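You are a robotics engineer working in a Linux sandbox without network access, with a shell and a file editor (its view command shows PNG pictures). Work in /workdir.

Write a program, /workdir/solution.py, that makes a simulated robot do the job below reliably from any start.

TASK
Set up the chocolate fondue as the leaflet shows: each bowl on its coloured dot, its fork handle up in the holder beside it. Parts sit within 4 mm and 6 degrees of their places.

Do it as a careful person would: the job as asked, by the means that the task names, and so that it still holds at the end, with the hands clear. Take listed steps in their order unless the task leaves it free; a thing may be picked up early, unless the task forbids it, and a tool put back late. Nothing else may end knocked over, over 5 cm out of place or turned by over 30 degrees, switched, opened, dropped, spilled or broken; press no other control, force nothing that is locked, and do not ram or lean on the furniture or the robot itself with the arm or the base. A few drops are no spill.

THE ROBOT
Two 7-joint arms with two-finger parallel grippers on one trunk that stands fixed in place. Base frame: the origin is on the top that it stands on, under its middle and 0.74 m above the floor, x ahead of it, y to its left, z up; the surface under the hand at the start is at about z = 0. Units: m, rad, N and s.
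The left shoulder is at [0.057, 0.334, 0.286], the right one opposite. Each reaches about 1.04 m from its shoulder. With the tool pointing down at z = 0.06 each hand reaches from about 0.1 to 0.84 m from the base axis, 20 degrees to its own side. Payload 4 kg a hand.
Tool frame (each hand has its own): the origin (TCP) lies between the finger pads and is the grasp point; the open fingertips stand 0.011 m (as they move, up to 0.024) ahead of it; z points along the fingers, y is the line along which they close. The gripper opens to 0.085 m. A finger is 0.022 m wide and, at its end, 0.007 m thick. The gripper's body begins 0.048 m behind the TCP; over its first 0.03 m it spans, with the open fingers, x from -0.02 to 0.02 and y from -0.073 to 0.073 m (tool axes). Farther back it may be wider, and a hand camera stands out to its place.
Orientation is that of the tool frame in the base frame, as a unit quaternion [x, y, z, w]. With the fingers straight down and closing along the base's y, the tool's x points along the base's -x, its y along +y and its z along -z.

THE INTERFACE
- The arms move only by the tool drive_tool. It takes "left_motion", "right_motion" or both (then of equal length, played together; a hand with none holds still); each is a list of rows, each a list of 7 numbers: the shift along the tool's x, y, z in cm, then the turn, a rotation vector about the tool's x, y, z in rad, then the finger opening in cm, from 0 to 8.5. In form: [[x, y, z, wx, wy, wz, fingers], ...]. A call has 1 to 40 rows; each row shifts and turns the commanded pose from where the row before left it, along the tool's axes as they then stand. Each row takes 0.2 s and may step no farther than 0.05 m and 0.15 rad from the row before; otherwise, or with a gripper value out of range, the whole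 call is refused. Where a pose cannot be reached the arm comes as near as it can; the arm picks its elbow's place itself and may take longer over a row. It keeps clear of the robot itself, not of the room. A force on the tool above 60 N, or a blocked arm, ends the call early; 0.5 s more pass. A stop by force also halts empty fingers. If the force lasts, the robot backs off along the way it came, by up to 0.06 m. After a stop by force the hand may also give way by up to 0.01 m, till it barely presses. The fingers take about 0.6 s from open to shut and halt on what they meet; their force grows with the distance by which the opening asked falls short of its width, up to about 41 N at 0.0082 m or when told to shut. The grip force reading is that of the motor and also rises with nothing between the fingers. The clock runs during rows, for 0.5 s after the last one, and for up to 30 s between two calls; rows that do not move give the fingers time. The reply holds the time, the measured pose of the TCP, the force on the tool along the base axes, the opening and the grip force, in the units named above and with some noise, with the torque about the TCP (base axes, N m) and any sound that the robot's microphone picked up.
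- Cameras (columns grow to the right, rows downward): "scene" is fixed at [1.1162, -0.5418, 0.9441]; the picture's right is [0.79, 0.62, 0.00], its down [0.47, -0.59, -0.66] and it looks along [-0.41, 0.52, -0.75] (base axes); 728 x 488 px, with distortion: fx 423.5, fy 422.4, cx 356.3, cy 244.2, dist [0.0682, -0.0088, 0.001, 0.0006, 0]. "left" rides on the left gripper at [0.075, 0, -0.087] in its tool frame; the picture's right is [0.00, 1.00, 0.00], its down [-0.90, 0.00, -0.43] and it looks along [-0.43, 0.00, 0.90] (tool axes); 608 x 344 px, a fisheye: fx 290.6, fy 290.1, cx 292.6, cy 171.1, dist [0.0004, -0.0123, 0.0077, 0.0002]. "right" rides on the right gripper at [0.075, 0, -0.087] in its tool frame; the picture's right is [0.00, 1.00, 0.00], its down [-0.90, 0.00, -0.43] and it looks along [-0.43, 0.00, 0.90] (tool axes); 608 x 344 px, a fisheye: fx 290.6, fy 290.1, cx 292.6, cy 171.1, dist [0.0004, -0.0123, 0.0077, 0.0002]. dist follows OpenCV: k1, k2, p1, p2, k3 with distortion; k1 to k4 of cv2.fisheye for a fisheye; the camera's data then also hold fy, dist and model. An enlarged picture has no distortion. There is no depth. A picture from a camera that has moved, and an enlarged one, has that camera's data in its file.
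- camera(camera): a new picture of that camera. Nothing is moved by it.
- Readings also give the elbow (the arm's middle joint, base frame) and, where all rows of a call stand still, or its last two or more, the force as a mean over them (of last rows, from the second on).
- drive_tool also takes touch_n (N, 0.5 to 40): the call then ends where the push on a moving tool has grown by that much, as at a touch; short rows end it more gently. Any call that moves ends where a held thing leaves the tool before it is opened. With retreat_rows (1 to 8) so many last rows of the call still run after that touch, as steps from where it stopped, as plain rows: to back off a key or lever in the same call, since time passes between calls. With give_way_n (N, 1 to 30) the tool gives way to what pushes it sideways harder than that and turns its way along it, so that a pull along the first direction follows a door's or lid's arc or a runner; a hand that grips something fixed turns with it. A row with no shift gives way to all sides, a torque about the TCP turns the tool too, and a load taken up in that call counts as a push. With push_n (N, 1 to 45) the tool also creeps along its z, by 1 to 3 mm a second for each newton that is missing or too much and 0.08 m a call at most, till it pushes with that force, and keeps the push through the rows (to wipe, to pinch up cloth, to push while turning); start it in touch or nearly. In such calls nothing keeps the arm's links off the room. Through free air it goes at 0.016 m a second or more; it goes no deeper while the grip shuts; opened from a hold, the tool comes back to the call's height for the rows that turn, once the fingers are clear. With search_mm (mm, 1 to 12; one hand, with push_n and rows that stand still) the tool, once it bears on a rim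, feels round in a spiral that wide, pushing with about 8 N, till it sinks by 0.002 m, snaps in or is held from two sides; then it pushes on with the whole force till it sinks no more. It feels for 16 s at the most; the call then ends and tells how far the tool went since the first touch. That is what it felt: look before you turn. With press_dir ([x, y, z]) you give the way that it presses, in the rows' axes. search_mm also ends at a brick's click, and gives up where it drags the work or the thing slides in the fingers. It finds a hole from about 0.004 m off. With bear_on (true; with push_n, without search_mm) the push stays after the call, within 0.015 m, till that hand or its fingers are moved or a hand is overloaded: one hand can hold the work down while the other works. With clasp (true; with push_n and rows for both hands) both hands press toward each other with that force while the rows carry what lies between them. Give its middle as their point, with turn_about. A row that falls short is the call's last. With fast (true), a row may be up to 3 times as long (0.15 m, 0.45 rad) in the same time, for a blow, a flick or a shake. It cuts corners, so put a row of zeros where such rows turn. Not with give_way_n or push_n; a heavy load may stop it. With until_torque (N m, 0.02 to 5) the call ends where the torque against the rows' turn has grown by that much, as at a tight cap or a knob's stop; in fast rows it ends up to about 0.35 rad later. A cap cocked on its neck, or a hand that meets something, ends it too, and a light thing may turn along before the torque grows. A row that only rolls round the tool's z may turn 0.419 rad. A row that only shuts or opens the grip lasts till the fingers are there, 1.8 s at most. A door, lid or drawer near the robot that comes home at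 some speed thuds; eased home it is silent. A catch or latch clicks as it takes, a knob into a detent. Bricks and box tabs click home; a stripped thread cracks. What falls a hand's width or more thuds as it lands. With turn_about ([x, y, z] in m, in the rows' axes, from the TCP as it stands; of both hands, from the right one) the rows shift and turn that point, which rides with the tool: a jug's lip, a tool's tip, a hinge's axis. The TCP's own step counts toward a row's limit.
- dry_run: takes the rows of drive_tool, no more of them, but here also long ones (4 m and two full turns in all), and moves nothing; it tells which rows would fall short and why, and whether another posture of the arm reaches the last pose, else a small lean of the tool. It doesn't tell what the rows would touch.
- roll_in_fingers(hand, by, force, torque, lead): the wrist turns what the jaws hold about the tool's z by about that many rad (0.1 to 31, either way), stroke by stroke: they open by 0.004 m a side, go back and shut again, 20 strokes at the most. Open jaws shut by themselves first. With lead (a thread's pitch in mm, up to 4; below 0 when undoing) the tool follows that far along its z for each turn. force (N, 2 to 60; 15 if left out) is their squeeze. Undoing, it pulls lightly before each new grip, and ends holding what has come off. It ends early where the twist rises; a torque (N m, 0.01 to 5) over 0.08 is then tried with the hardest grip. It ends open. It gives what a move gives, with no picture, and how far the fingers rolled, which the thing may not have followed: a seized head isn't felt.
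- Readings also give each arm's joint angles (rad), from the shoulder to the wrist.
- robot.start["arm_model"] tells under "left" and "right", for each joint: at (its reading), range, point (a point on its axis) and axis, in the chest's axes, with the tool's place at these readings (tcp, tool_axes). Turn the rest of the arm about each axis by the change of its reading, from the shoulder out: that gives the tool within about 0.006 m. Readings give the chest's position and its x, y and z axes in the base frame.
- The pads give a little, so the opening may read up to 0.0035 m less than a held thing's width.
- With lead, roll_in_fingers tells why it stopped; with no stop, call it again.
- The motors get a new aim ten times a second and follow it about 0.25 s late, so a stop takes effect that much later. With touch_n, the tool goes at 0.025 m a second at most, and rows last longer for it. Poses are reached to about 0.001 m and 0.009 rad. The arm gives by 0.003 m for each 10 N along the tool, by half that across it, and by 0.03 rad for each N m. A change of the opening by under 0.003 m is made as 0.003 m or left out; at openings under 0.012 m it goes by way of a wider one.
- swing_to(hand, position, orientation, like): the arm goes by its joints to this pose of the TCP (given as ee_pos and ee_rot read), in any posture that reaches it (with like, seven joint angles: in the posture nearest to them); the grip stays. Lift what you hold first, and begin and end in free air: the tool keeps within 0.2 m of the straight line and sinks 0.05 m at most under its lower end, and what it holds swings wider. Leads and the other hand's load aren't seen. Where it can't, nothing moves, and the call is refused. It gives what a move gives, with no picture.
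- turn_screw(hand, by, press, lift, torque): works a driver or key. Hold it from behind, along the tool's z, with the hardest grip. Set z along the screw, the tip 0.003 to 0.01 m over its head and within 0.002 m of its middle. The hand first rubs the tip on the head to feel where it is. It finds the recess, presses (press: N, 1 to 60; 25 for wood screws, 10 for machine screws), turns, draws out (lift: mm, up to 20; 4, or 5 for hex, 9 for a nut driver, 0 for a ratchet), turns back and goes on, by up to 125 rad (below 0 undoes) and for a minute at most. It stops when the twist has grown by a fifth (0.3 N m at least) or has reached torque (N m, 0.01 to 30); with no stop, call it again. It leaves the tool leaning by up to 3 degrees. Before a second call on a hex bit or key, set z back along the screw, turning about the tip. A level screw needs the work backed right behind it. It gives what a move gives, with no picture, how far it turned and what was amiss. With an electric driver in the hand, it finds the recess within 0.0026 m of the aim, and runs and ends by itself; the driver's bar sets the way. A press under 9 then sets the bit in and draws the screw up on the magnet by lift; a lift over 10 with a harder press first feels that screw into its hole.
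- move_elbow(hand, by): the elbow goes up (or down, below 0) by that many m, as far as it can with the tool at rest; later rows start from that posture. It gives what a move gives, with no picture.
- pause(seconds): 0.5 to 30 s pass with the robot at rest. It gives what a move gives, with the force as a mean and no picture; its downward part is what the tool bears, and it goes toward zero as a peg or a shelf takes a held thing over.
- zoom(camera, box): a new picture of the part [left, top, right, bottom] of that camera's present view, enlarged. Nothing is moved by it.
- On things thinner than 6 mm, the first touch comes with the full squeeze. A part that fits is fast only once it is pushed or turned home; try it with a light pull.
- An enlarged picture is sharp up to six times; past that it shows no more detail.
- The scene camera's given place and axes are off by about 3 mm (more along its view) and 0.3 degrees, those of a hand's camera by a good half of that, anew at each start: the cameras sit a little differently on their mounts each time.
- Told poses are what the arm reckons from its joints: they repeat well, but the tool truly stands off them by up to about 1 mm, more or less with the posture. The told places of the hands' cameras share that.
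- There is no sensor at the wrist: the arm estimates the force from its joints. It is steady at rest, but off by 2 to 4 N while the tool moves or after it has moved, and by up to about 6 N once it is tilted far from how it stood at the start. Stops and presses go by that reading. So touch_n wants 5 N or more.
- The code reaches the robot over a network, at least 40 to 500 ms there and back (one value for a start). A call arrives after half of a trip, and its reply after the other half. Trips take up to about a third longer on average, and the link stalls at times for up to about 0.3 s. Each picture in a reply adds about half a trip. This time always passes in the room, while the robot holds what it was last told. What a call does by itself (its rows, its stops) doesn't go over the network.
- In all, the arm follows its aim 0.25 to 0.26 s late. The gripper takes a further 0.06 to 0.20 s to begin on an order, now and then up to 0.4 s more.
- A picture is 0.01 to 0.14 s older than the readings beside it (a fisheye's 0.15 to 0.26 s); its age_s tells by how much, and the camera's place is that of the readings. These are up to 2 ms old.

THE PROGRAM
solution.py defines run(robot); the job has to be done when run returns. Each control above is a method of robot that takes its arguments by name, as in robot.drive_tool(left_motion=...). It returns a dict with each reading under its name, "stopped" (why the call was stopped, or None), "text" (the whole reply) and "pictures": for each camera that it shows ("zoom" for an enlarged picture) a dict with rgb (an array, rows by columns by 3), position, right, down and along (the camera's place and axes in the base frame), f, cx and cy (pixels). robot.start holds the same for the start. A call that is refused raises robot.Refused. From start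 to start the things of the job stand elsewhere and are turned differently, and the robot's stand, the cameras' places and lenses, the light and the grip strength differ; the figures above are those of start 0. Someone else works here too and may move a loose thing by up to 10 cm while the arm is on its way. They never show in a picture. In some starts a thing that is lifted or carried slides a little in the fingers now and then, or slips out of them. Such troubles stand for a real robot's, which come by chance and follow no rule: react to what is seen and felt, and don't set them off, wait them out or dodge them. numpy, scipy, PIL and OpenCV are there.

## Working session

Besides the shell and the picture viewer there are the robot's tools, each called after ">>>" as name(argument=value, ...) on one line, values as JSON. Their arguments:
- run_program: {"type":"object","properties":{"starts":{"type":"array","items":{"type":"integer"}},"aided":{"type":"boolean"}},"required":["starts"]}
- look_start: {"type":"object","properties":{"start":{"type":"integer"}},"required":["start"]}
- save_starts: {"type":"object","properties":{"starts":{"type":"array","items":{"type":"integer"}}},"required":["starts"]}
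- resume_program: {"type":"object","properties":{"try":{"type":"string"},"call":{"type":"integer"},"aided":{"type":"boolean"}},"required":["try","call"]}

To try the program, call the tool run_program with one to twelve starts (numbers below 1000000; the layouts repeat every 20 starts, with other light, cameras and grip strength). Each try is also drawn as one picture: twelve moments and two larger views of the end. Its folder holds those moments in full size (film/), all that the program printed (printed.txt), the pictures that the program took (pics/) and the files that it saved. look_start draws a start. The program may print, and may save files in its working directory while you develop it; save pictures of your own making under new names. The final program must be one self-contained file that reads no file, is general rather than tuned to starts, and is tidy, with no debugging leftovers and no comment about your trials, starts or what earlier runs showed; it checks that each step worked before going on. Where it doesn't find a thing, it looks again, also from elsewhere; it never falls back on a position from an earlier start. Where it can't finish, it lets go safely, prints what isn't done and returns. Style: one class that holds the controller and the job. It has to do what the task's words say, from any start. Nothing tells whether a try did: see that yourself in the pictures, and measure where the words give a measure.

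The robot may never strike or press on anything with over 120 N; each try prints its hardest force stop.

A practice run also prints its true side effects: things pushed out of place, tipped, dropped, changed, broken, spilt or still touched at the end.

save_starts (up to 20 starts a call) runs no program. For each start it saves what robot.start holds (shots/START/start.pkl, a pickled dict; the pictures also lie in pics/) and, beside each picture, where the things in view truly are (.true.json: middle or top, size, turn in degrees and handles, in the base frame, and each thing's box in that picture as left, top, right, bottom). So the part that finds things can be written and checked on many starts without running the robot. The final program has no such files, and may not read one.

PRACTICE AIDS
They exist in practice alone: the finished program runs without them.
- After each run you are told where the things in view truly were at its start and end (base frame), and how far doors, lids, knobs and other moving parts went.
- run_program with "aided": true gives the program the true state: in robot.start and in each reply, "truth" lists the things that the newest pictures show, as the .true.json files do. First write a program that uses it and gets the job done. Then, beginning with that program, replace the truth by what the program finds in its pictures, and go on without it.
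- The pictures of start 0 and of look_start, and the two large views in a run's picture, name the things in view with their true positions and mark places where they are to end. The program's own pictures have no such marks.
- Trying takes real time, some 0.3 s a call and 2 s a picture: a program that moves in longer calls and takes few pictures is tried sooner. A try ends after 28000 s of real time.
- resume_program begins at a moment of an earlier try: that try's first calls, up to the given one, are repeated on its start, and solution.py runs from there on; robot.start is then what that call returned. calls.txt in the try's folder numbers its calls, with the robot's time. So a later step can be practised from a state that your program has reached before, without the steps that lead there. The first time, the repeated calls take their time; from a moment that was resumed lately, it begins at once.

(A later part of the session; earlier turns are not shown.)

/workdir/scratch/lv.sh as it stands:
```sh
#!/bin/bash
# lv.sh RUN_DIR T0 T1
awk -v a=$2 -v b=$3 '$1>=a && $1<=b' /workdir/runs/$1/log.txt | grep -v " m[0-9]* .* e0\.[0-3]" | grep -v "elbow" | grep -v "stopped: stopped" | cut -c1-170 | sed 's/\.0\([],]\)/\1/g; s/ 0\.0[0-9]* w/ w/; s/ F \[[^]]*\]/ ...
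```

```bash
cd /workdir && cat src/b_vision.py; cat scratch/cases.py scratch/cs.py
```

```text
# ---------------------------------------------------------------- pictures

EDGE_BINS = 10
EDGE_ANGLE_WEIGHT = 3.0
# Hue (degrees), its width, and the least strength of each colour, in log ratios to the grey table.
HUES = {"red": (3, 15, 0.55), "pink": (25, 16, 0.25), "green": (-143, 30, 0.25), "blue": (125, 30, 0.25),
        "yellow": (-82, 12, 0.7), "wood": (-58, 16, 0.3), "brown": (-40, 16, 0.2), "cream": (-58, 35, 0.06)}


def pixels(view, points):
    """Where points, given in the camera's axes, show in its picture."""
    x, y, z = points[..., 0], points[..., 1], np.maximum(points[..., 2], 0.005)
    k = view.get("dist")
    if view.get("model") == "fisheye":
        r = np.hypot(x, y) + 1e-12
        t = np.arctan2(r, z)
        scale = t * np.polyval([*k[::-1], 1], t * t) / r
        u, v = x * scale, y * scale
    else:
        u, v = x / z, y / z
        if k is not None:
            r2 = np.minimum(u * u + v * v, 2.0)
            scale = 1 + r2 * (k[0] + r2 * (k[1] + r2 * k[4]))
            u, v = (u * scale + 2 * k[2] * u * v + k[3] * (r2 + 2 * u * u),
                    v * scale + 2 * k[3] * u * v + k[2] * (r2 + 2 * v * v))
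    return np.stack([view["cx"] + view["f"] * u, view["cy"] + view.get("fy", view["f"]) * v], -1)


def told_pose(picture):
    return axes_pose(picture["position"], [picture["right"], picture["down"], picture["along"]])


def colour_ratios(rgb):
    smooth = cv2.GaussianBlur(rgb.astype(np.float32), (0, 0), 1.0) + 4
    return np.log(smooth[..., 0] / smooth[..., 1]), np.log(smooth[..., 2] / smooth[..., 1]), smooth.mean(-1)


def colour_cast(rgb):
    red, blue, light = colour_ratios(rgb)
    grey = (abs(red) < 0.2) & (abs(blue) < 0.25) & (light > 70) & (light < 235)
    return (np.median(red[grey]), np.median(blue[grey])) if grey.mean() > 0.03 else (0.04, -0.07)


def likeness(view, colour):
    """For each pixel, how much it looks like the colour, from 0 to 1."""
    maps = view["maps"]
    if "ratios" not in maps:
        maps["ratios"] = colour_ratios(view["rgb"])
    if colour not in maps:
        red, blue, light = maps["ratios"]
        red, blue = red - view["cast"][0], blue - view["cast"][1]
        strength = np.hypot(red, blue)
        usual = np.median(light[view["free"]])
        if colour == "black":
            like = np.clip((0.95 - light / usual) / 0.4, 0, 1) * np.clip((0.5 - strength) / 0.25, 0, 1)
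        else:
            hue, width, least = HUES[colour]
            off = (np.degrees(np.arctan2(blue, red)) - hue + 180) % 360 - 180
            like = np.exp(-0.5 * (off / width) ** 4) * np.clip(2.5 * strength / least - 1.5, 0, 1)
            if colour == "cream":
                like *= np.clip((0.55 - strength) / 0.2, 0, 1) * np.clip(2.5 * light / usual - 1.5, 0, 1)
        maps[colour] = like.astype(np.float32)
    return maps[colour]


def edge_key(places, angles):
    return np.concatenate([places, EDGE_ANGLE_WEIGHT * np.stack([np.cos(2 * angles), np.sin(2 * angles)], -1)], -1)


def edges_of(view):
    """The picture's edges: a search tree of their places and directions, and distance maps by direction."""
    maps = view["maps"]
    if "edges" not in maps:
        smooth = cv2.GaussianBlur(view["rgb"].astype(np.float32), (0, 0), view["blur"])
        gx, gy = cv2.Scharr(smooth, -1, 1, 0) / 32, cv2.Scharr(smooth, -1, 0, 1) / 32
        xx, xy, yy = (gx * gx).sum(-1), (gx * gy).sum(-1), (gy * gy).sum(-1)
        size = np.sqrt(np.hypot(xx - yy, 2 * xy))
        angle = 0.5 * np.arctan2(2 * xy, xx - yy)
        least = np.maximum(0.016 * (smooth.mean(-1) + 25), 2.6 * np.median(size))
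        rows, cols = np.indices(size.shape, dtype=np.float32)
        ahead, behind = (cv2.remap(size, cols + s * np.cos(angle), rows + s * np.sin(angle), cv2.INTER_LINEAR,
                                   borderMode=cv2.BORDER_REPLICATE) for s in (1, -1))
        crest = (size > ahead) & (size >= behind) & (size > least) & view["free"]
        _, labels, stats, _ = cv2.connectedComponentsWithStats(crest.astype(np.uint8))
        crest &= stats[labels, cv2.CC_STAT_AREA] >= 7
        crest[0, 0] = True
        nudge = 0.5 * (ahead - behind)[crest] / np.maximum((2 * size - ahead - behind)[crest], 1e-6)
        found = angle[crest]
        places = np.stack([cols[crest] + nudge * np.cos(found), rows[crest] + nudge * np.sin(found)], 1)
        distances = []
        for middle in np.arange(EDGE_BINS) * np.pi / EDGE_BINS:
            alike = crest & (abs(np.cos(angle - middle)) > np.cos(0.36))
            distances.append(cv2.distanceTransform((~alike).astype(np.uint8), cv2.DIST_L2, 3))
        maps["edges"] = cKDTree(edge_key(places, found)), np.array(distances)
    return maps["edges"]


def cells(view, places):
    """Row and column of picture places, and whether they are in the picture and not behind the own hand."""
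    height, width = view["free"].shape
    cols, rows = np.rint(np.clip(places, -5, 5000)).astype(int).T
    inside = (cols > 1) & (cols < width - 2) & (rows > 1) & (rows < height - 2)
    rows, cols = (rows * inside).T, (cols * inside).T
    return rows, cols, inside.T & view["free"][rows, cols]


def outline(shape, view, relative):
    """The outline of a shape at poses in the camera's axes.

    Gives its points, their places, normal directions and metres per pixel, and which face the camera.
    """
    eye = invert(relative)[:, None, :3, 3]
    edges, walls = shape["edges"], shape["walls"]
    sight = eye - edges[:, :3]
    facing = np.maximum((sight * edges[:, 6:9]).sum(-1), (sight * edges[:, 9:]).sum(-1)) > 0
    off = eye[..., :2] - walls[:, :2]
    share = walls[:, 3] / np.maximum(length(off), 1e-6)
    bearing = np.arctan2(off[..., 1], off[..., 0]) + walls[:, 4] * np.arccos(np.minimum(share, 1))
    sides = walls[:, :3] + walls[:, 3:4] * np.stack([np.cos(bearing), np.sin(bearing), 0 * bearing], -1)
    points = np.concatenate([np.broadcast_to(edges[:, :3], sight.shape), sides], 1)
    ways = np.vstack([edges[:, 3:6], np.tile([0, 0, 1.0], (len(walls), 1))])
    seen = apply(relative, points)
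    places = pixels(view, seen)
    way = pixels(view, apply(relative, points + 0.3 * MM * ways)) - places
    angles = np.arctan2(way[..., 0], -way[..., 1])
    return points, places, angles, np.maximum(seen[..., 2], 0.02) / view["f"], np.hstack([facing, share < 0.9])


def paint_score(shape, view, poses):
    """How well the colours in the picture agree with the shape at each pose."""
    relative = invert(view["pose"]) @ poses
    score = 0.0
    for colour, points, weight in shape["spots"]:
        rows, cols, visible = cells(view, pixels(view, apply(relative, points)))
        shown = np.maximum(visible.sum(1), 0.5 * len(points))
        score = score + weight * (likeness(view, colour)[rows, cols] * visible).sum(1) / shown
    return score


def edge_score(shape, view, poses, slack=0.0):
    """The share of the shape's outline in view that lies on edges of the picture, and the share in view."""
    _, places, angles, scale, facing = outline(shape, view, invert(view["pose"]) @ poses)
    rows, cols, visible = cells(view, places)
    visible &= facing & view.get("in_sight", True)
    bins = np.rint(angles * EDGE_BINS / np.pi).astype(int) % EDGE_BINS
    off = edges_of(view)[1][bins, rows, cols] / np.maximum(max(slack, 0.3 * MM) / scale, 1.5)
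    count = visible.sum(1)
    on_edge = (np.exp(-0.5 * off * off) * visible).sum(1)
    return on_edge / np.maximum(count, 0.3 * facing.sum(1) + 1), count / (facing.sum(1) + 1)


def moved(base, pivot, change):
    return pivot @ rigid(change[..., :3], change[..., 3:6]) @ invert(pivot) @ base


def settle(shape, views, base, pivot, change, spread, reach):
    """Draw the shape onto the nearest edges, from several starts at once.

    A change is a shift and a turn in the pivot's axes; six more numbers move the camera on its
    mount. The spread tells how large each of them is expected to be, with 0 for those that are fixed.
    """
    free = np.flatnonzero(spread)
    probes = np.vstack([np.zeros(len(spread)), 1e-5 * np.eye(len(spread))[free]])
    change = change.copy()
    for gate in np.r_[np.geomspace(max(reach, 0.4 * MM), 0.3 * MM, 8), [0.3 * MM] * 3]:
        trials = change + probes[:, None]
        poses = moved(base, pivot, trials)
        mount = rigid(trials[..., 6:9], trials[..., 9:]) if len(spread) > 6 else np.eye(4)
        matrix = np.tile(np.diag(spread[free] ** -2.0), (len(change), 1, 1))
        pull = -change[:, free] / spread[free] ** 2
        for view in views:
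            relative = invert(view["pose"] @ mount) @ poses
            points, places, angles, scale, facing = outline(shape, view, relative[0])
            tree = edges_of(view)[0]
            nearest = tree.data[tree.query(edge_key(np.clip(places, -999, 4999), angles))[1]]
            normal = np.stack([np.cos(angles), np.sin(angles)], -1) * scale[..., None]
            off = ((nearest[..., :2] - places) * normal).sum(-1)
            width = np.maximum(gate, 1.1 * scale)
            alike = length(nearest[..., 2:] - edge_key(places, angles)[..., 2:]) < EDGE_ANGLE_WEIGHT
            near = length(nearest[..., :2] - places) * scale < 2.5 * width
            visible = cells(view, places)[2] & facing & view.get("in_sight", True)
            weight = (visible & alike & near) / (1 + (2 * off / width) ** 2) ** 2
            weight = weight / (0.5 * width) ** 2 * 20 / len(points[0])
            slope = ((pixels(view, apply(relative[1:], points)) - places) * normal).sum(-1) / 1e-5
            matrix += np.einsum("ikp,kp,jkp->kij", slope, weight, slope)
            pull += np.einsum("ikp,kp->ki", slope, weight * off)
        change[:, free] += np.linalg.solve(matrix, pull[..., None])[..., 0]
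    return change


def rate(shape, views, poses, slack=0.0):
    """Edge agreement and colour agreement of poses over several pictures, and the share in view in each."""
    edge, shown = np.array([edge_score(shape, view, poses, slack) for view in views]).transpose(1, 0, 2)
    paint = np.array([paint_score(shape, view, poses) for view in views])
    weight = (shown + 1e-3) / (shown + 1e-3).sum(0)
    return (edge * weight).sum(0), (paint * weight).sum(0), shown.T


def middle_of(shape, pose):
    return pose[..., :3, 3] + shape["middle"] * pose[..., :3, 2]


def leeway(shape, pose, level, height, tilt, heading):
    """The spread of a resting thing's pose in its own axes."""
    upward = pose[2, :3] ** 2
    turns = (tilt + (heading - tilt) * upward) * [1, 1, not shape["round"]]
    return np.r_[level + (height - level) * upward, turns]


def fit(shape, views, guess, spread, pivot=None):
    """The pose near a guess that agrees best with the pictures: a coarse round, then a fine one about the best."""
    spread, guess = np.asarray(spread, float), squared(guess)
    pivot = guess @ along(2, shape["middle"]) if pivot is None else squared(pivot)
    random, best = np.random.default_rng(0), np.zeros(6)
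    for size in (spread, np.minimum(spread, [0.002] * 3 + [0.04] * 3)):
        reach = max(0.3 * size[:3].max(), 0.015 * size[3:].max(), 0.7 * MM)
        tries = 4000 if reach > 2 * MM else 600
        changes = random.normal(size=(tries, 6)) * size * np.where(np.arange(tries) < tries / 3, 0.35, 1)[:, None]
        changes = best + changes
        edge, paint, _ = rate(shape, views, moved(guess, pivot, changes), 0.6 * reach)
        starts = np.vstack([best, changes[np.argsort(-edge - 0.4 * paint)[:13]]])
        changes = np.vstack([best, settle(shape, views, guess, pivot, starts, spread, reach)])
        edge, paint, shown = rate(shape, views, moved(guess, pivot, changes))
        score = edge + 0.4 * paint - 0.003 * ((changes / np.maximum(spread, 1e-9)) ** 2).sum(1)
        top = 1 + np.argmax(score[1:])
        best = changes[top]
    return dict(pose=moved(guess, pivot, best), edge=edge[top], paint=paint[top], score=score[top],
                shown=shown[top].max(), sides=(shown[top] > 0.25).sum())


def is_seen(find):
    return find["edge"] > 0.55 and find["paint"] > 0.3 and find["shown"] > 0.3


def scan(shape, view, rest, turns, point, half=0.22):
    """Search around a point for a shape in a resting pose, turned any of some ways; likely poses, best first."""
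    step = float(np.clip(0.06 * (shape["high"] - shape["low"])[:2].min(), 4 * MM, 10 * MM))
    ticks = np.arange(-half, half + step / 2, step)
    grid = np.stack(np.meshgrid(point[0] + ticks, point[1] + ticks, [0.0]), -1).reshape(-1, 3)
    centre = middle_of(shape, rest)
    rest = rigid([-centre[0], -centre[1], 0]) @ rest
    grid = grid[cells(view, pixels(view, apply(invert(view["pose"]), grid + [0, 0, centre[2]])))[2]]
    pool, paints = [], []
    for turned in about(2, turns) @ rest:
        poses = np.tile(turned, (len(grid), 1, 1))
        poses[:, :3, 3] += grid
        paint = paint_score(shape, view, poses)
        keep = np.argsort(-paint)[:3000 // len(turns) + 40]
        pool.append(poses[keep[paint[keep] > 0.15]])
        paints.append(paint[keep[paint[keep] > 0.15]])
    pool, paints = np.concatenate(pool), np.concatenate(paints)
    if not len(pool):
        return []
    pool = pool[np.argsort(-edge_score(shape, view, pool, 0.6 * step)[0] - 0.6 * paints)]
    starts = distinct(shape, pool[:600], 1.9 * step, 40)
    pivots = rigid(middle_of(shape, starts))
    spread = np.array([0.01, 0.01, 0.002, 0.003, 0.003, 0.1])
    poses = moved(starts, pivots, settle(shape, [view], starts, pivots, np.zeros((len(starts), 6)), spread, step))
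    edge, paint, _ = rate(shape, [view], poses)
    order = np.argsort(-edge - 0.4 * paint)
    order = order[(edge[order] > 0.3) & (paint[order] > 0.15)]
    return distinct(shape, poses[order], 0.02, 4, any_turn=True)


def distinct(shape, poses, gap, most, any_turn=False):
    """The first poses of a ranking that differ from all before them."""
    kept = []
    while len(poses) and len(kept) < most:
        kept.append(poses[0])
        far = length(middle_of(shape, poses) - middle_of(shape, poses[0])) > gap
        poses = poses[far | ((apart(poses, poses[0])[1] > 0.3) & (not any_turn))]
    return np.array(kept)


def fit_mount(views, boards):
    """The board's pose and the camera's error on its mount, from the board's pose in each of several pictures."""
    rows = [np.c_[np.eye(3), -view["pose"][:3, :3]] for view in views] + [np.eye(6)[2:3], 0.1 * np.eye(6)[3:]]
    values = [board[:3, 3] for board in boards] + [[0.0], np.zeros(3)]
    centre, shift = np.linalg.lstsq(np.vstack(rows), np.concatenate(values), rcond=None)[0].reshape(2, 3)
    level = rigid([*centre[:2], 0], [0, 0, np.arctan2(*np.mean(boards, 0)[1::-1, 0])])
    spread = np.array([0.003, 0.003, 0.0005, 0.002, 0.002, 0.01] + [0.002] * 3 + [0.004] * 3)
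    change = settle(BOARD, views, level, level, np.r_[np.zeros(6), shift, np.zeros(3)][None], spread, 0.0015)[0]
    return moved(level, level, change), rigid(change[6:9], change[9:])
"""collect first surveys after drops: cases.py runs/032*"""
import sys,re; sys.path.insert(0,'/workdir/scratch')
from vt import *
import os
out=pickle.load(open('/workdir/scratch/cases.pkl','rb')) if os.path.exists('/workdir/scratch/cases.pkl') else {}
for d in sys.argv[1:]:
    D=pickle.load(open(d+'/dev.pkl','rb')); want=None
    for l in open(d+'/log.txt'):
        m=re.search(r'PRINT (.*?): the .* (was dropped|slipped out)',l)
        if m: want=m[1]
        m=re.search(r' m(\d+) (.*?) \[',l)
        if m and m[2]==want:
            M=D['meas'][int(m[1])]; out[d.split('/')[-1]+':'+m[1]]=dict(name=want,views=[D['views'][i] for i in M['views']],pose=M['pose']); want=None
pickle.dump(out,open('/workdir/scratch/cases.pkl','wb')); print(len(out))
"""cs.py FILTER : run spot on recorded cases"""
import sys; sys.path.insert(0,'/workdir/scratch')
from vt import *
C=pickle.load(open('/workdir/scratch/cases.pkl','rb'))
class R: start=pickle.load(open('/workdir/shots/0/start.pkl','rb'))
def key(name): return {'tealight':'tealight','ring':'pot ring','pot':'fondue pot'}.get(name) or ('black leg' if 'leg' in name else name.replace(' bowl',' dip bowl').replace(' fork',' fondue fork'))
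def prep(k):
    c=C[k]; V=[dict(v) for v in c['views']]
    for v in V: v['rgb']=cv2.imdecode(v['rgb'],1); v['maps']={}; v['free']=hand_mask(v,v['width'],v['mount'])
    j=Fondue(R); j.pose=dict(c['pose']); j.missed={c['name']}; j.done=set(PARTS[c['name']]['needs']); return j,V,c['name']
def one(k):
    j,V,name=prep(k); sh=SHAPES[name]; t=time.time(); pt=middle_of(sh,j.pose[name])*[1,1,0]+[0,0,.02]; ok=j.spot(name,V,pt); P=j.pose[name]
    c=apply(P,((sh['low']+sh['high'])/2)[None])[0]; ts=[t for v in V for t in v['truth'] or [] if key(name) in t['name']]
    f=j.measure(name,V,P,leeway(sh,P,.0005,.0005,.002,.002)); s='%s %s %s e%.2f p%.2f tilt %.0f'%(k,name,ok,f['edge'],f['paint'],np.degrees(np.arccos(min(P[2,2],1))))
    T=min(ts,key=lambda t:length(t['centre']-c)) if ts else None
    if T: s+=' true %d err %s'%(T['tilt'],np.round((c-T['centre'])*1000)); c=np.array(T['centre'])
    ims=[]
    for v in V:
        u=np.clip(pixels(v,apply(invert(v['pose']),c[None]))[0],[65,65],[540,278]); ims.append(draw(v,[(sh,P)] if ok else [],False,2,(u[0]-64,u[1]-64,u[0]+64,u[1]+64))[:255,:255])
    return s+' %.0fs'%(time.time()-t),ims,not ok or not T or T['tilt']>3
if __name__=='__main__':
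    from multiprocessing import Pool
    ims=[]
    for s,im,odd in Pool().imap(one,[k for k in C if any(f in C[k]['name'] or f in k for f in sys.argv[1].split(','))]):
        print(s,'*'*odd); ims+=im*odd
    if ims: sheet(ims[:30],'/workdir/scratch/a.png',6)
```

```bash
cd /workdir && sed -n 170,254p src/a_shapes.py; scratch/lv.sh 033_start17 410 450 | grep " m[0-9]* " | sort -k7,7 -t' ' | cut -c1-150 | awk '{print}' | grep -E "e0\.[6-9]" | tail -22
```

```text
                spots=[(colour, np.array(points) * MM, weight) for colour, points, weight in spots],
                middle=middle * MM, round=round_)


BOARD_TOP = 18
DOTS = {"green": (-40, -112), "red": (40, -112), "yellow": (-40, 112), "blue": (40, 112)}
HOLDERS = {colour: (76 * np.sign(x), 70 * np.sign(y)) for colour, (x, y) in DOTS.items()}
SOCKETS = [(55.4 * np.cos(a), 55.4 * np.sin(a)) for a in full_turn(3) + np.pi]
LEG_CUPS = [(77.5, y) for y in (12, 59, 106)]

BOARD = make_shape(
    edges=[rim(23, 24, 24), rim(20.2, 22.5, 16, wall=0), border(94.75, 149.75, 15.5, 8)]
    + [rim(r, z, 20, *at, wall=0) for at in DOTS.values() for r, z in ((12, 18), (26, 23))]
    + [rim(r, z, 14, *at, wall=0) for at in SOCKETS for r, z in ((9.5, 34), (6.4, 32.5))]
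    + [rim(r, z, 14, *at, wall=0) for at in HOLDERS.values() for r, z in ((8, 63), (4.9, 61.4))],
    walls=[wall(7.9, 28, 56, 4, *at) for at in HOLDERS.values()],
    spots=[(colour, circle(6, 18, 3, *at), 0.25) for colour, at in DOTS.items()],
    tubes=[(0, 0, 19.5, 23, 0, 24)] + [(*at, 22.5, 26, 0, 23) for at in DOTS.values()]
    + [(*at, 6.4, 9.5, 0, 34) for at in SOCKETS] + [(*at, 5, 8, 0, 63) for at in HOLDERS.values()],
    boxes=[(0, 0, 9, 95, 150, 9)], middle=18)


def tray_shape(edges, tubes=(), boxes=()):
    rims = [(s * 110, 0, 7, 2.5, 135, 8) for s in (-1, 1)] + [(0, s * 132.5, 7, 112.5, 2.5, 8) for s in (-1, 1)]
    floor = [(x, y, 5) for x in (-95, -30, 30, 95) for y in (-120, -40, 40, 120)]
    around = [(x, y, 0) for x in (-130, 130) for y in (-100, 0, 100)]
    return make_shape(edges=[border(112.5, 135, 12, 12), border(108.5, 131, 14, 12), *edges], tubes=tubes,
                      spots=[("wood", floor, 1), ("wood", around, -0.5)],
                      boxes=[(0, 0, 0, 112.5, 135, 5), *rims, *boxes], middle=13)


POT_TRAY = tray_shape([rim(10, 25, 10, *at) for at in LEG_CUPS], tubes=[(*at, 6.8, 10, 0, 25) for at in LEG_CUPS])
FORK_TRAY = tray_shape([border(3.75, 56, z, 10, x, -65)[:20] for x, z in ((-28.5, 21), (55.7, 17))],
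                       boxes=[(x, -65, 12, 3.75, 56, 12) for x in (-28.5, 55.7)])

# The leaflet is its printed face, with its z out of the paper; it leans back from its lower edge.
LEAFLET = make_shape(
    edges=[border(152.5, 210, 0, 16), border(35.5, 54.5, 0, 5, 105.5, 101)],
    spots=[("brown", [(78, 100, 0), (105, 65, 0), (105, 135, 0), (-67, -150, 0), (-55, -70, 0), (-55, -30, 0)], 1),
           ("brown", [(20, 150, 0), (105, -170, 0), (105, 0, 0), (105, 185, 0), (-130, 100, 0)], -1)],
    boxes=[(0, 0, -3, 155, 215, 5)])
LEAFLET_REST = about(1, np.radians(60.5)) @ along(0, -0.1525)

TEALIGHT = make_shape(
    edges=[rim(18.1, 14.1, 40, wall=0), rim(19.2, 14.1, 40), rim(19, 0, 16, face=-1)],
    spots=[("pink", circle(13, 14, 8), 1), ("pink", circle(26, 14, 8), -0.7)],
    tubes=[(0, 0, 0, 19, 0, 15)], middle=10, round_=True)

LEG = make_shape(
    edges=[rim(6, 74.8, 20), rim(4, 85.6, 14), rim(6, 1, 24, face=-1)],
    walls=[wall(6, 4, 73, 24), wall(4, 78, 85, 4)],
    spots=[("black", rod(25, 68, 7), 1), ("black", rod(82, 86, 2), -0.2),
           ("black", np.vstack([circle(16, z, 4) for z in (40, 60)]), -0.6)],
    tubes=[(0, 0, 0, 6, 0, 75), (0, 0, 0, 4, 75, 87)], middle=50, round_=True)
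LEG_REVERSED = along(2, 75 * MM) @ about(1, np.pi)

RING = make_shape(
    edges=[rim(48.5, 9, 48), rim(42.5, 9, 48, wall=0), rim(48.5, 0, 36, face=0), rim(42.5, 0, 36, face=0, wall=-1)]
    + [rim(7.85, 9, 18, *at) for at in SOCKETS] + [rim(4.85, 8, 10, *at, wall=0) for at in SOCKETS],
    spots=[("black", circle(45.3, 7, 12), 0.7), ("black", circle(33, 7, 6), -0.7),
           ("black", np.vstack([circle(5.5, 7, 3, *at) for at in SOCKETS]), 0.3)],
    tubes=[(0, 0, 42.3, 48.3, 0, 9)] + [(*at, 4.6, 7.7, 0, 9) for at in SOCKETS], middle=7)

POT = make_shape(
    edges=[rim(46.85, 60.4, 56), rim(42.8, 60.4, 56, wall=0), rim(46.9, 28.4, 32, face=-1)],
    walls=[wall(46.9, 32, 57, 5)],
    spots=[("cream", circle(45, 61, 10), 0.6), ("cream", circle(36, 52, 6), 0.4)],
    tubes=[(0, 0, 43, 47, 28, 61), (0, 0, 0, 41, 0, 30)], middle=50, round_=True)


def bowl_shape(colour):
    return make_shape(
        edges=[rim(27.8, 34.4, 48), rim(24.8, 34.4, 48, wall=0), rim(26.9, 11.9, 28, face=-1)],
        walls=[wall(27.6, 18, 32, 4)],
        spots=[(colour, circle(26, 34, 10), 1), (colour, circle(40, 30, 8), -0.5)],
        tubes=[(0, 0, 0, 28, 0, 35)], middle=28, round_=True)


def fork_shape(colour):
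    return make_shape(
        edges=[rim(4, 97.6, 20, face=-1), rim(4.4, 170.4, 20)],
        walls=[wall(6, 104, 166, 16), wall(1.7, 33, 93, 18)],
        spots=[(colour, rod(100, 167, 8), 1), (colour, np.vstack([rod(84, 90, 2), rod(178, 184, 2)]), -0.5),
               (colour, np.vstack([circle(15, z, 4) for z in (115, 150)]), -0.4)],
        tubes=[(0, 0, 0, 6, 96, 171), (0, 0, 0, 1.8, 30, 96), (0, 0, 0, 3.7, 0, 31)], middle=130, round_=True)
 418.0 #177 m201 leg 1 [40, 41] e0.79 p0.87 s0.99 d [-4.8, -4.2, 6.6] [-0.3, 0, -0] err[0.7, 0.2, 9.3] tilt 180
 418.0 #177 m202 leg 1 [40, 41] e0.80 p0.87 s0.99 d [-0, -0.1, 0.2] [0, -0, 0] err[0.7, 0.1, 9.5] tilt 180
 418.0 #177 m203 leg 1 [40, 41] e0.80 p0.87 s0.99 d [-0, -0, 0] [0, -0, 0] err[0.7, 0.1, 9.5] tilt 180
 418.0 #177 m205 leg 1 [40, 41] e0.79 p0.87 s0.99 d [3.9, 2.6, -6.7] [-0.3, -0.1, -0] err[0.6, 0, 9.7] tilt 180
 418.0 #177 m206 leg 1 [40, 41] e0.80 p0.87 s0.99 d [0, 0, -0.2] [-0.1, 0, -0] err[0.7, 0.1, 9.5] tilt 180
 418.0 #177 m207 leg 1 [40, 41] e0.80 p0.87 s0.99 d [-0, -0, -0] [-0, 0, -0] err[0.7, 0.1, 9.5] tilt 180
 418.0 #177 m209 leg 1 [40, 41] e0.80 p0.87 s0.99 d [14.6, 10, -9.6] [-1.2, -1.4, 0] err[0.6, 0, 9.6] tilt 180
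 418.0 #177 m210 leg 1 [40, 41] e0.80 p0.87 s0.99 d [0, 0, -0.2] [-0, 0, -0] err[0.7, 0.1, 9.5] tilt 180
 418.0 #177 m213 leg 1 [40, 41] e0.63 p0.44 s0.67 d [0.2, -1.4, 1.5] [-0, 0.4, -1.2] err[-151.7, 112.4, -33] tilt 180
 418.0 #177 m215 leg 1 [40, 41] e0.63 p0.47 s0.44 d [0, -2.2, 1.9] [0.1, 1.4, -0.9] err[-149, 112.5, -33.3] tilt 180
 418.0 #177 m216 leg 1 [40, 41] e0.65 p0.44 s0.78 d [-10.6, 0, 0.5] [0, 1, 0.8] err[-150.3, 112.7, -33.3] tilt 180
 418.0 #177 m217 leg 1 [40, 41] e0.64 p0.50 s0.69 d [2.5, 0.2, -0.3] [-0, -0.6, -0.6] err[-147.8, 112.4, -33.2] tilt 180
 418.0 #177 m233 leg 1 [40, 41] e0.62 p0.24 s0.99 d [5.5, 7.8, -2.8] [0, 0.1, 0.8] err[-149.6, 107.9, -22.4] tilt 180
 435.6 #179 m237 leg 1 [42] e0.72 p0.68 s0.99 d [-0.6, 0.5, -0.1] [-0, -0, 0] err[0, 0.6, 9.6] tilt 180
```

```bash
cd /workdir/scratch && cat vt.py | head -40; python3 cases.py ../runs/033* && OMP_NUM_THREADS=1 python3 cs.py 033
```

```text
import sys,time,pickle,glob; sys.path.insert(0,'/workdir/scratch')
from meas import sheet
exec(''.join(open(f'/workdir/src/{n}.py').read() for n in ['a_shapes','b_vision','c_body','d_parts','e_job']))
def loadrun(n,s='*'):
    D=pickle.load(open(glob.glob(f'/workdir/runs/{n:03d}_start{s}/dev.pkl')[0],'rb'))
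    for v in D['views']:
        v['rgb']=cv2.imdecode(v['rgb'],1); v['maps']={}; v['free']=hand_mask(v,v['width'],v['mount'])
    return D
def draw(v,items,edges=True,scale=1,crop=None):
    im=v['rgb'].copy(); im[~v['free']]=im[~v['free']]//2+np.array([0,0,70],'u1')
    if scale!=1: im=cv2.resize(im,None,fx=scale,fy=scale,interpolation=cv2.INTER_AREA if scale<1 else cv2.INTER_CUBIC)
    if edges:
        d=(edges_of(v)[0].data[:,:2]+.5)*scale-.5; d=np.clip(np.rint(d).astype(int),0,np.array(im.shape[1::-1])-1); im[d[:,1],d[:,0]]=(255,255,255)
    for sh,pose in items:
        _,u,a,s,f=outline(sh,v,(invert(v['pose'])@pose)[None])
        for q in u[0][f[0]]:
            if abs(q).max()<3000: cv2.circle(im,tuple(np.rint((q+.5)*scale-.5).astype(int)),1,(255,0,255),-1)
    if crop: im=im[int(crop[1]*scale):int(crop[3]*scale),int(crop[0]*scale):int(crop[2]*scale)]
    return im
def show(n,r,frame=np.eye(4)):
    P=invert(frame)@r['pose']; print(n,np.round(P[:3,3]*1000,2),np.round(np.degrees(turn_of(P)),2),'e%.2f p%.2f s%.2f'%(r['edge'],r['paint'],r['shown']))
def mshow(D,ids,out='/workdir/scratch/a.png',cols=3,edges=False,scale=1):
    ims=[]
    for i in ids:
        m=D['meas'][i]
        for k in m['views']: ims.append(draw(D['views'][k],[(SHAPES[m['name']],m['result']['pose'])],edges,scale))
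    sheet(ims,out,min(cols,len(ims)))
def ortho(v,frame,z,half,s):
    g=np.arange(-half,half,s); X=np.stack(np.broadcast_arrays(g[:,None],g[None,:],z),-1).reshape(-1,3)
    u=pixels(v,apply(invert(v['pose'])@frame,X)).reshape(len(g),len(g),2).astype('f4')
    im=cv2.remap(v['rgb'],u[...,0],u[...,1],cv2.INTER_CUBIC)
    for k in np.arange(-.2,.21,.02):
        x=int(round((k+half)/s))
        if 0<=x<len(g): col=(255,0,0) if abs(k)<1e-6 else (0,255,255) if abs(round(k*100))==10 else (0,120,255); im[::5,x]=col; im[x,::5]=col
    return im
def dims(pairs,build,A,B,top=5,sig=.5):
    """pairs: (view,pose); build(a,b)->shape rows"""
    S=np.zeros((len(A),len(B)))
    for i,a in enumerate(A):
        for j,b in enumerate(B):
84
033_start1:64 tealight True e0.84 p1.00 tilt 11 true 14 err [-1.  1.  1.] 7s *
033_start1:85 leg 1 True e0.71 p0.43 tilt 90 true 90 err [0. 1. 0.] 25s *
033_start1:169 leg 2 True e0.62 p0.99 tilt 0 true 0 err [-7. 11. 14.] 22s 
033_start1:351 leg 3 True e0.72 p0.62 tilt 91 true 90 err [-1. -0.  1.] 20s *
033_start1:435 red bowl True e0.76 p0.81 tilt 9 true 11 err [-0.  1. -2.] 10s *
033_start1:470 blue bowl True e0.84 p0.99 tilt 0 true 0 err [ 0. -1. -3.] 12s 
033_start11:59 tealight True e0.84 p1.00 tilt 12 true 10 err [ 1. -2.  3.] 6s *
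033_start11:84 leg 1 True e0.67 p0.61 tilt 2 true 0 err [-2. -1. -1.] 30s 
033_start11:187 leg 2 True e0.66 p0.91 tilt 0 true 0 err [-10.  16.  12.] 10s 
033_start11:287 leg 3 True e0.70 p0.60 tilt 78 true 104 err [-7. -8. -1.] 32s *
033_start11:459 leg 3 True e0.77 p0.69 tilt 90 true 90 err [ 1.  0. -1.] 11s *
033_start11:496 leg 3 True e0.81 p0.72 tilt 90 true 90 err [ 0.  0. -3.] 13s *
033_start11:554 red bowl True e0.86 p0.82 tilt 1 true 0 err [-1. -2. -3.] 11s 
033_start11:592 blue bowl True e0.73 p0.94 tilt 40 true 40 err [ 0. -1. -1.] 10s *
033_start12:69 tealight True e0.84 p1.00 tilt 10 true 12 err [ 0. -0. -0.] 6s *
033_start12:94 leg 1 True e0.63 p0.92 tilt 1 true 0 err [-7. 15. 13.] 24s 
033_start12:1813 leg 3 True e0.74 p0.40 tilt 106 true 107 err [ 2.  0. -3.] 24s *
033_start12:1975 leg 3 True e0.74 p0.62 tilt 107 true 108 err [ 2.  0. -3.] 17s *
033_start12:2037 leg 3 True e0.69 p0.52 tilt 90 true 90 err [ 2. -0. -1.] 17s *
033_start12:2104 red bowl True e0.77 p0.69 tilt 37 true 37 err [ 2. -1.  1.] 21s *
033_start12:2303 red bowl True e0.83 p0.74 tilt 13 true 12 err [ 1.  0. -1.] 12s *
033_start17:64 tealight True e0.81 p1.00 tilt 6 true 9 err [-0. -0.  0.] 7s *
033_start17:92 leg 1 True e0.78 p0.51 tilt 90 true 103 err [-2. 11. -5.] 23s *
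033_start17:461 leg 2 True e0.67 p0.65 tilt 90 true 90 err [ 1.  1. -2.] 20s *
033_start17:540 leg 3 True e0.83 p0.47 tilt 90 true 90 err [ 0.  0. -2.] 12s *
033_start17:594 red bowl True e0.80 p0.82 tilt 1 true 0 err [ 1.  0. -2.] 7s 
033_start17:618 blue bowl True e0.84 p1.00 tilt 11 true 11 err [ 0.  1. -3.] 11s *
033_start28:71 tealight True e0.90 p1.00 tilt 25 true 24 err [-0.  0.  0.] 6s *
033_start28:115 tealight True e0.88 p1.00 tilt 22 true 21 err [-1.  0.  0.] 6s *
033_start28:146 leg 1 True e0.72 p0.77 tilt 90 true 90 err [-1. -0. -1.] 13s *
033_start28:201 leg 2 True e0.68 p0.83 tilt 5 true 0 err [ -3. -10.  -9.] 26s 
033_start28:611 red bowl True e0.67 p0.87 tilt 1 true 180 err [  2.   0. -12.] 19s *
033_start28:932 blue bowl True e0.78 p0.93 tilt 41 true 42 err [-0.  0. -2.] 9s *
033_start6:62 tealight True e0.88 p1.00 tilt 0 true 0 err [ 1. -1.  2.] 5s 
033_start6:83 leg 1 True e0.71 p0.66 tilt 90 true 90 err [ 1.  0. -1.] 13s *
033_start6:188 leg 2 True e0.76 p0.61 tilt 84 true 85 err [-0. -1. -4.] 23s *
033_start6:298 leg 3 True e0.72 p0.65 tilt 90 true 90 err [ 1. -1.  1.] 21s *
033_start6:540 red bowl True e0.79 p0.81 tilt 1 true 0 err [ 1. -0. -3.] 10s 
033_start6:577 blue bowl True e0.77 p1.00 tilt 0 true 0 err [-1.  0. -3.] 8s 
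```

View /workdir/scratch/a.png

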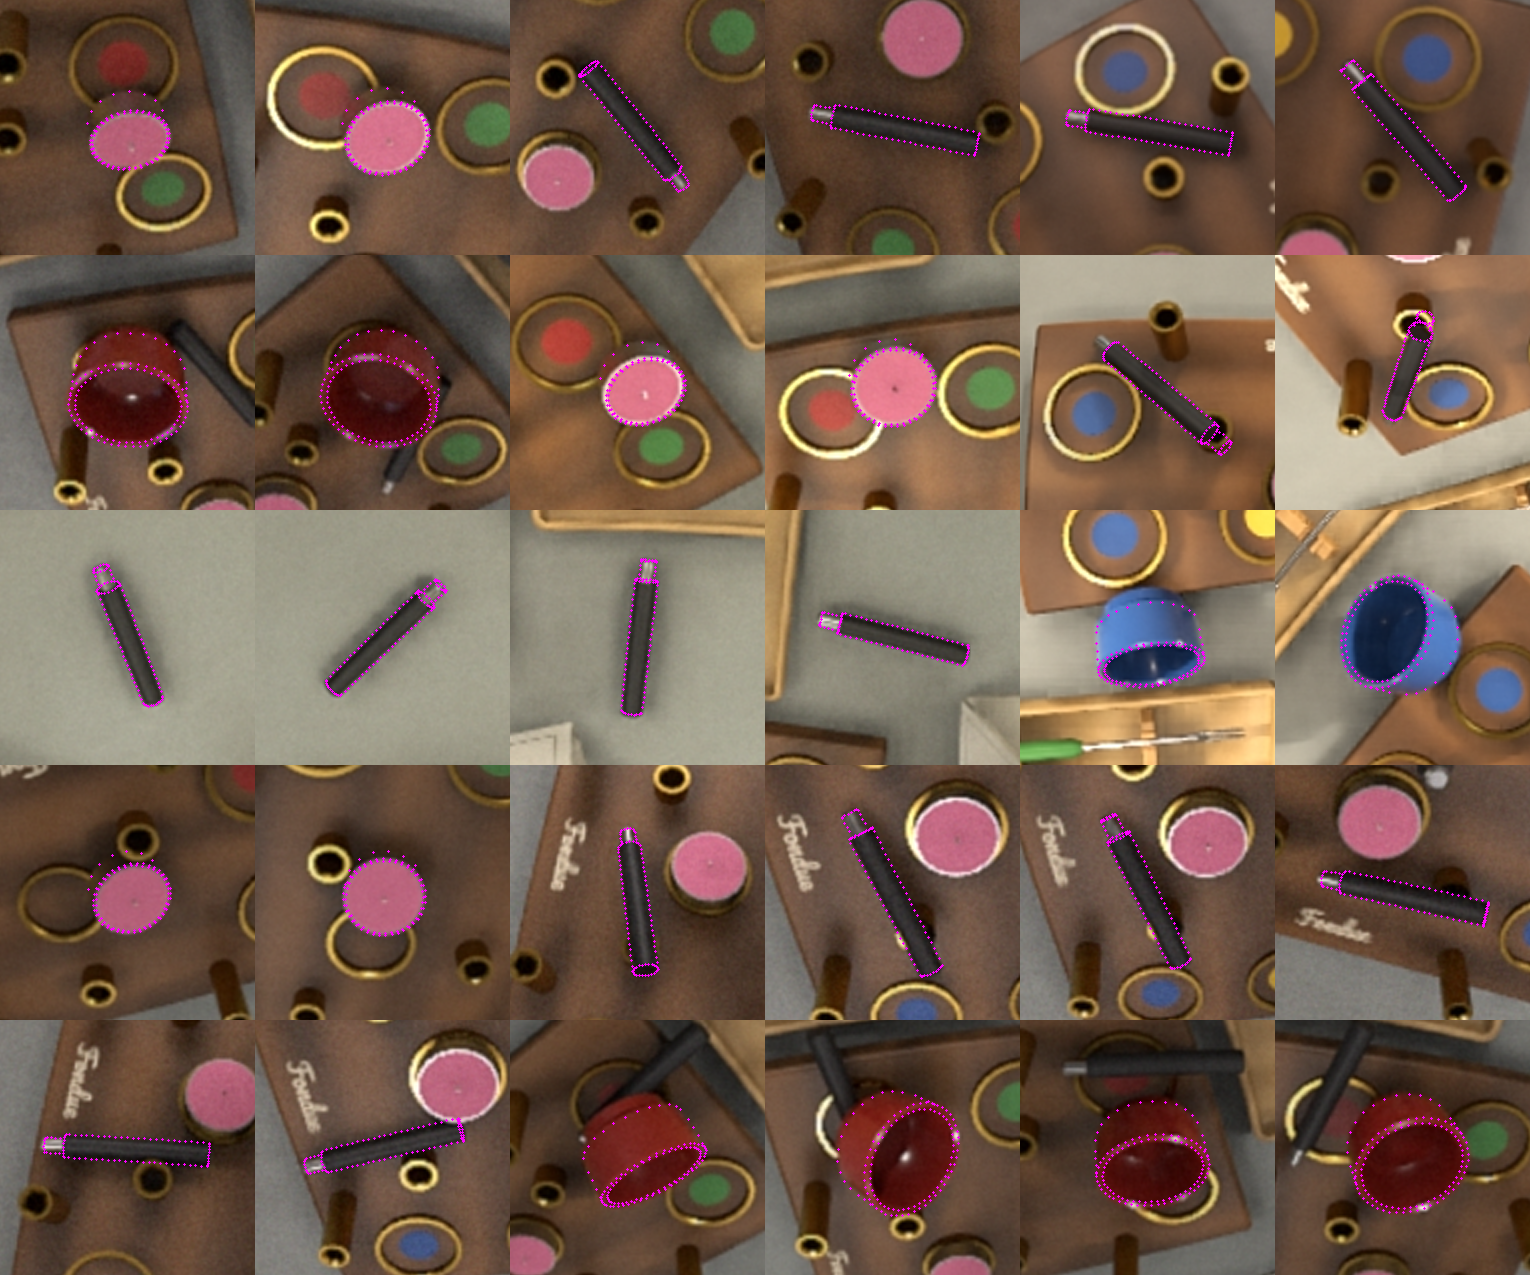

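```bash
cd /workdir && scratch/lv.sh 033_start12 206 1046 | grep -v " m[0-9]* " | grep -v -E "drive|swing" | cut -c1-110 | head -90
```

```text
 206.4 #85 DROP leg 1 from [508, -90, 128] to [([639, -302, 49], 0), ([640, -255, 49], 0), ([526, -138, 29], 9
 206.4 #85 PRINT leg 1: the leg 1 was dropped
 206.4 #85 INSTALL leg 1
 206.4 #85 FIND leg 1
 229.5 #92 spot leg 1 True 20.4s [632.7, -239.6, 18.7]
 229.5 #92 TAKE leg 1
 229.5 #92 plan right leg 1 0.015 3.5 0.9s ((7), (1))
 264.5 #98 spot pot tray True 1.4s [560.3, -313.3, -0.1]
 264.5 #98 spot leg 1 True 28.2s [531.8, -182.4, 27.8]
 264.5 #98 plan right leg 1 0.015 3.5 1.3s ((12), (25))
 306.1 #104 spot pot tray True 1.8s [559.4, -314.9, -2.2]
 306.1 #104 spot leg 1 True 10.4s [646.3, -270.2, -4.1]
 306.1 #104 plan right leg 1 0.015 3.5 1.2s ((19), (1))
 335.7 #112 PUT right leg 1
 386.4 #132 CHECK right leg 1
 394.4 #137 placed leg 1 True 1.0mm 0.8deg TRUE 1.2mm 0deg
 394.4 #137 INSTALL leg 2
 394.4 #137 TAKE leg 2
 400.4 #138 plan right leg 2 0.015 3.5 1.2s ((19), (0))
 414.4 #144 spot pot tray True 1.8s [559.8, -313.8, -0.5]
 414.4 #144 spot leg 2 True 33.2s [532.6, -183, 27.9]
 414.4 #144 plan right leg 2 0.015 3.5 1.4s ((12), (25))
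 458.5 #150 spot pot tray True 2.0s [559.3, -315.1, -2.1]
 458.5 #150 spot leg 2 True 18.8s [638.9, -305.9, 18.6]
 458.5 #150 plan right leg 2 0.015 3.5 1.3s ((20), (0))
 491.6 #156 spot pot tray True 1.8s [559.9, -313.7, -0.3]
 491.6 #156 spot leg 2 False 23.2s False
 491.6 #156 FIND leg 2
 524.3 #160 spot leg 2 True 25.6s [646.5, -176, 26.7]
 524.3 #160 plan right leg 2 0.015 3.5 1.6s ((12), (14))
 563.2 #166 spot pot tray True 1.7s [560.3, -313.8, -0.6]
 563.2 #166 spot leg 2 True 28.7s [532.2, -181.9, 29.3]
 563.2 #166 PRINT leg 2: the leg 2 doesn't stay where it was seen
 563.2 #166 INSTALL leg 2
 563.2 #166 TAKE leg 2
 563.2 #166 plan right leg 2 0.015 3.5 1.2s ((12), (14))
 603.9 #172 spot pot tray True 1.8s [559.4, -315.5, -2.2]
 603.9 #172 spot leg 2 True 17.2s [638.7, -306.1, 20.7]
 603.9 #172 plan right leg 2 0.015 3.5 1.4s ((20), (0))
 635.7 #178 spot pot tray True 1.8s [560.1, -313.7, 0.3]
 635.7 #178 spot leg 2 False 25.3s False
 635.7 #178 FIND leg 2
 669.9 #182 spot leg 2 False 26.3s False
 705.1 #186 spot leg 2 True 32.7s [531, -180.8, 25.4]
 705.1 #186 plan right leg 2 0.015 3.5 1.2s ((12), (14))
 747.8 #192 spot pot tray True 1.8s [559.6, -315.6, -2.5]
 747.8 #192 spot leg 2 True 18.1s [639.1, -305.6, 20]
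 747.8 #192 plan right leg 2 0.015 3.5 1.3s ((20), (0))
 780.4 #198 spot pot tray True 1.7s [560.2, -313.6, 0.4]
 780.4 #198 spot leg 2 False 27.5s False
 780.4 #198 PRINT leg 2: the leg 2 doesn't stay where it was seen
 780.4 #198 INSTALL leg 2
 780.4 #198 FIND leg 2
 816.8 #202 spot leg 2 False 28.3s False
 854.0 #206 spot leg 2 True 13.9s [531.7, -181, 26.6]
 854.0 #206 TAKE leg 2
 854.0 #206 plan right leg 2 0.015 3.5 1.1s ((12), (25))
 882.6 #212 spot pot tray True 1.7s [559.3, -316, -2.9]
 882.6 #212 spot leg 2 True 16.2s [639.8, -307.5, 16.9]
 882.6 #212 plan right leg 2 0.015 3.5 1.2s ((20), (0))
 913.1 #218 spot pot tray True 1.7s [560, -313, -0.5]
 913.1 #218 spot leg 2 False 22.2s False
 913.1 #218 FIND leg 2
 945.1 #222 spot leg 2 False 16.5s False
 969.0 #226 spot leg 2 True 18.6s [532.1, -182.1, 29.1]
 969.0 #226 plan right leg 2 0.015 3.5 0.9s ((12), (14))
 998.4 #232 spot pot tray True 1.4s [559.7, -315.3, -2.1]
 998.4 #232 spot leg 2 True 11.3s [639.1, -305.1, 19.6]
 998.4 #232 plan right leg 2 0.015 3.5 1.1s ((20), (0))
1023.5 #238 spot pot tray True 1.1s [560.1, -313.5, 0.3]
1023.5 #238 spot leg 2 True 18.1s [676.3, -174.2, -3.6]
1023.5 #238 PRINT leg 2: the leg 2 doesn't stay where it was seen
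1023.5 #238 INSTALL leg 2
1023.5 #238 TAKE leg 2
1023.5 #238 plan right leg 2 0.015 3.5 0.3s None
```

```bash
cd /workdir && grep -n -B7 -A0 -E "spot pot tray" runs/033_start12/log.txt | head -0; awk '$1>=229 && $1<=500' runs/033_start12/log.txt | grep -E "m[0-9]+ [a-z 0-9]+ \[[0-9]+\] |spot|plan|PUT" | cut -c1-160 | sed 's/np.int64//g' | head -50
```

```text
 229.5 #92  spot leg 1 True 20.4s [632.7, -239.6, 18.7]
 229.5 #92  plan right leg 1 0.015 3.5 0.9s ((7), (1))
 255.0 #94   m173 leg 1 [24] e0.36 p0.20 s0.76 d [2.4, -2.5, -0.6] [0.1, -0.0, -0.0] err[-4.4, 12.5, 12.6] tilt 0
 255.0 #94   m174 leg 2 [24] e0.69 p0.85 s0.82 d [0.2, 0.8, -0.1] [-0.0, 0.0, -0.0] err[-0.1, -0.2, -1.3] tilt 0
 255.0 #94   m175 leg 3 [24] e0.76 p0.93 s0.86 d [0.6, 1.3, -0.4] [0.1, -0.0, -0.0] err[0.1, -0.4, -0.1] tilt 0
 255.0 #94   m176 ring [24] e0.79 p1.00 s1.00 d [0.8, 0.3, 0.3] [0.1, 0.1, 0.2] err[1.0, -0.5, 0.1] tilt 0
 264.5 #98  spot pot tray True 1.4s [560.3, -313.3, -0.1]
 264.5 #98  spot leg 1 True 28.2s [531.8, -182.4, 27.8]
 264.5 #98  plan right leg 1 0.015 3.5 1.3s ((12), (25))
 298.8 #100   m296 leg 1 [27] e0.62 p-0.09 s0.99 d [0.2, 1.1, -0.4] [-0.1, -0.0, 1.4] err[-0.5, -0.3, -1.5] tilt 92
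 306.1 #104  spot pot tray True 1.8s [559.4, -314.9, -2.2]
 306.1 #104  spot leg 1 True 10.4s [646.3, -270.2, -4.1]
 306.1 #104  plan right leg 1 0.015 3.5 1.2s ((19), (1))
 323.1 #106   m332 leg 1 [30] e0.60 p0.67 s0.58 d [-2.3, 1.5, -0.4] [-0.0, 0.0, -0.0] err[3.8, -13.5, -10.0] tilt 0
 323.1 #106   m333 leg 2 [30] e0.68 p0.85 s0.83 d [-0.2, -1.2, -0.0] [0.0, -0.0, 0.0] err[-0.3, -1.4, -1.3] tilt 0
 323.1 #106   m334 leg 3 [30] e0.63 p0.75 s0.81 d [-0.6, -0.2, -0.2] [-0.0, 0.0, -0.0] err[-0.5, -0.6, -0.3] tilt 0
 323.1 #106   m335 ring [30] e0.81 p0.85 s0.73 d [-0.2, 0.1, -0.1] [0.0, 0.0, -0.2] err[0.8, -0.3, 0.1] tilt 0
 335.7 #112 PUT right leg 1
 341.7 #114   m336 leg 1 [31] e0.34 p0.75 s0.64 d [0.6, 1.3, 0.0] [0.5, -0.2, -0.0] err[4.1, -11.6, -9.3] tilt 1
 341.7 #114   m337 leg 1 [31] e0.78 p0.62 s0.63 d [-3.4, 12.3, 8.0] [1.1, 0.1, 0.0] err[0.2, -1.1, -1.4] tilt 1
 341.7 #114   m338 leg 1 [31] e0.77 p0.62 s0.64 d [-0.0, 0.0, 0.1] [-0.1, -0.0, 0.0] err[0.2, -0.9, -1.3] tilt 1
 341.7 #114   m339 board [31] e0.83 p0.00 s0.29 d [-0.1, -0.1, -0.0] [-0.0, -0.0, 0.0] err[-0.0, -0.6, -0.9] tilt 0
 400.4 #138  plan right leg 2 0.015 3.5 1.2s ((19), (0))
 405.0 #140   m349 leg 2 [38] e0.32 p0.03 s0.83 d [-5.4, -1.1, 0.0] [0.0, -0.0, 0.0] err[-4.8, 44.5, -1.3] tilt 0
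 405.0 #140   m350 leg 3 [38] e0.67 p0.76 s0.82 d [-0.1, -0.2, -0.2] [-0.0, 0.0, -0.0] err[-0.6, -0.8, -0.5] tilt 0
 405.0 #140   m351 ring [38] e0.80 p0.98 s0.90 d [-0.2, 0.0, 0.0] [-0.0, -0.0, 0.0] err[0.6, -0.3, 0.1] tilt 0
 414.4 #144  spot pot tray True 1.8s [559.8, -313.8, -0.5]
 414.4 #144  spot leg 2 True 33.2s [532.6, -183.0, 27.9]
 414.4 #144  plan right leg 2 0.015 3.5 1.4s ((12), (25))
 451.4 #146   m457 leg 2 [41] e0.61 p-0.02 s0.99 d [-0.5, 1.0, -0.5] [-0.1, -0.0, 1.1] err[-0.3, -1.0, -1.7] tilt 92
 458.5 #150  spot pot tray True 2.0s [559.3, -315.1, -2.1]
 458.5 #150  spot leg 2 True 18.8s [638.9, -305.9, 18.6]
 458.5 #150  plan right leg 2 0.015 3.5 1.3s ((20), (0))
 483.7 #152   m517 leg 2 [44] e0.54 p0.85 s0.85 d [0.9, -0.1, 0.1] [0.0, -0.0, 0.0] err[-3.5, 5.6, 11.9] tilt 0
 483.7 #152   m518 leg 3 [44] e0.58 p0.98 s0.39 d [0.2, -0.2, -0.0] [-0.0, 0.0, -0.0] err[-0.4, -1.0, -0.5] tilt 0
 483.7 #152   m519 ring [44] e0.76 p0.92 s0.81 d [0.2, -0.4, -0.1] [-0.0, 0.0, 0.0] err[0.8, -0.8, -0.0] tilt 0
 483.7 #152   m520 pot [44] e0.94 p0.87 s0.82 d [0.7, -0.2, 0.4] [-0.0, 0.0, -0.0] err[0.0, -0.4, -1.0] tilt 0
 491.6 #156  spot pot tray True 1.8s [559.9, -313.7, -0.3]
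 491.6 #156  spot leg 2 False 23.2s False
```

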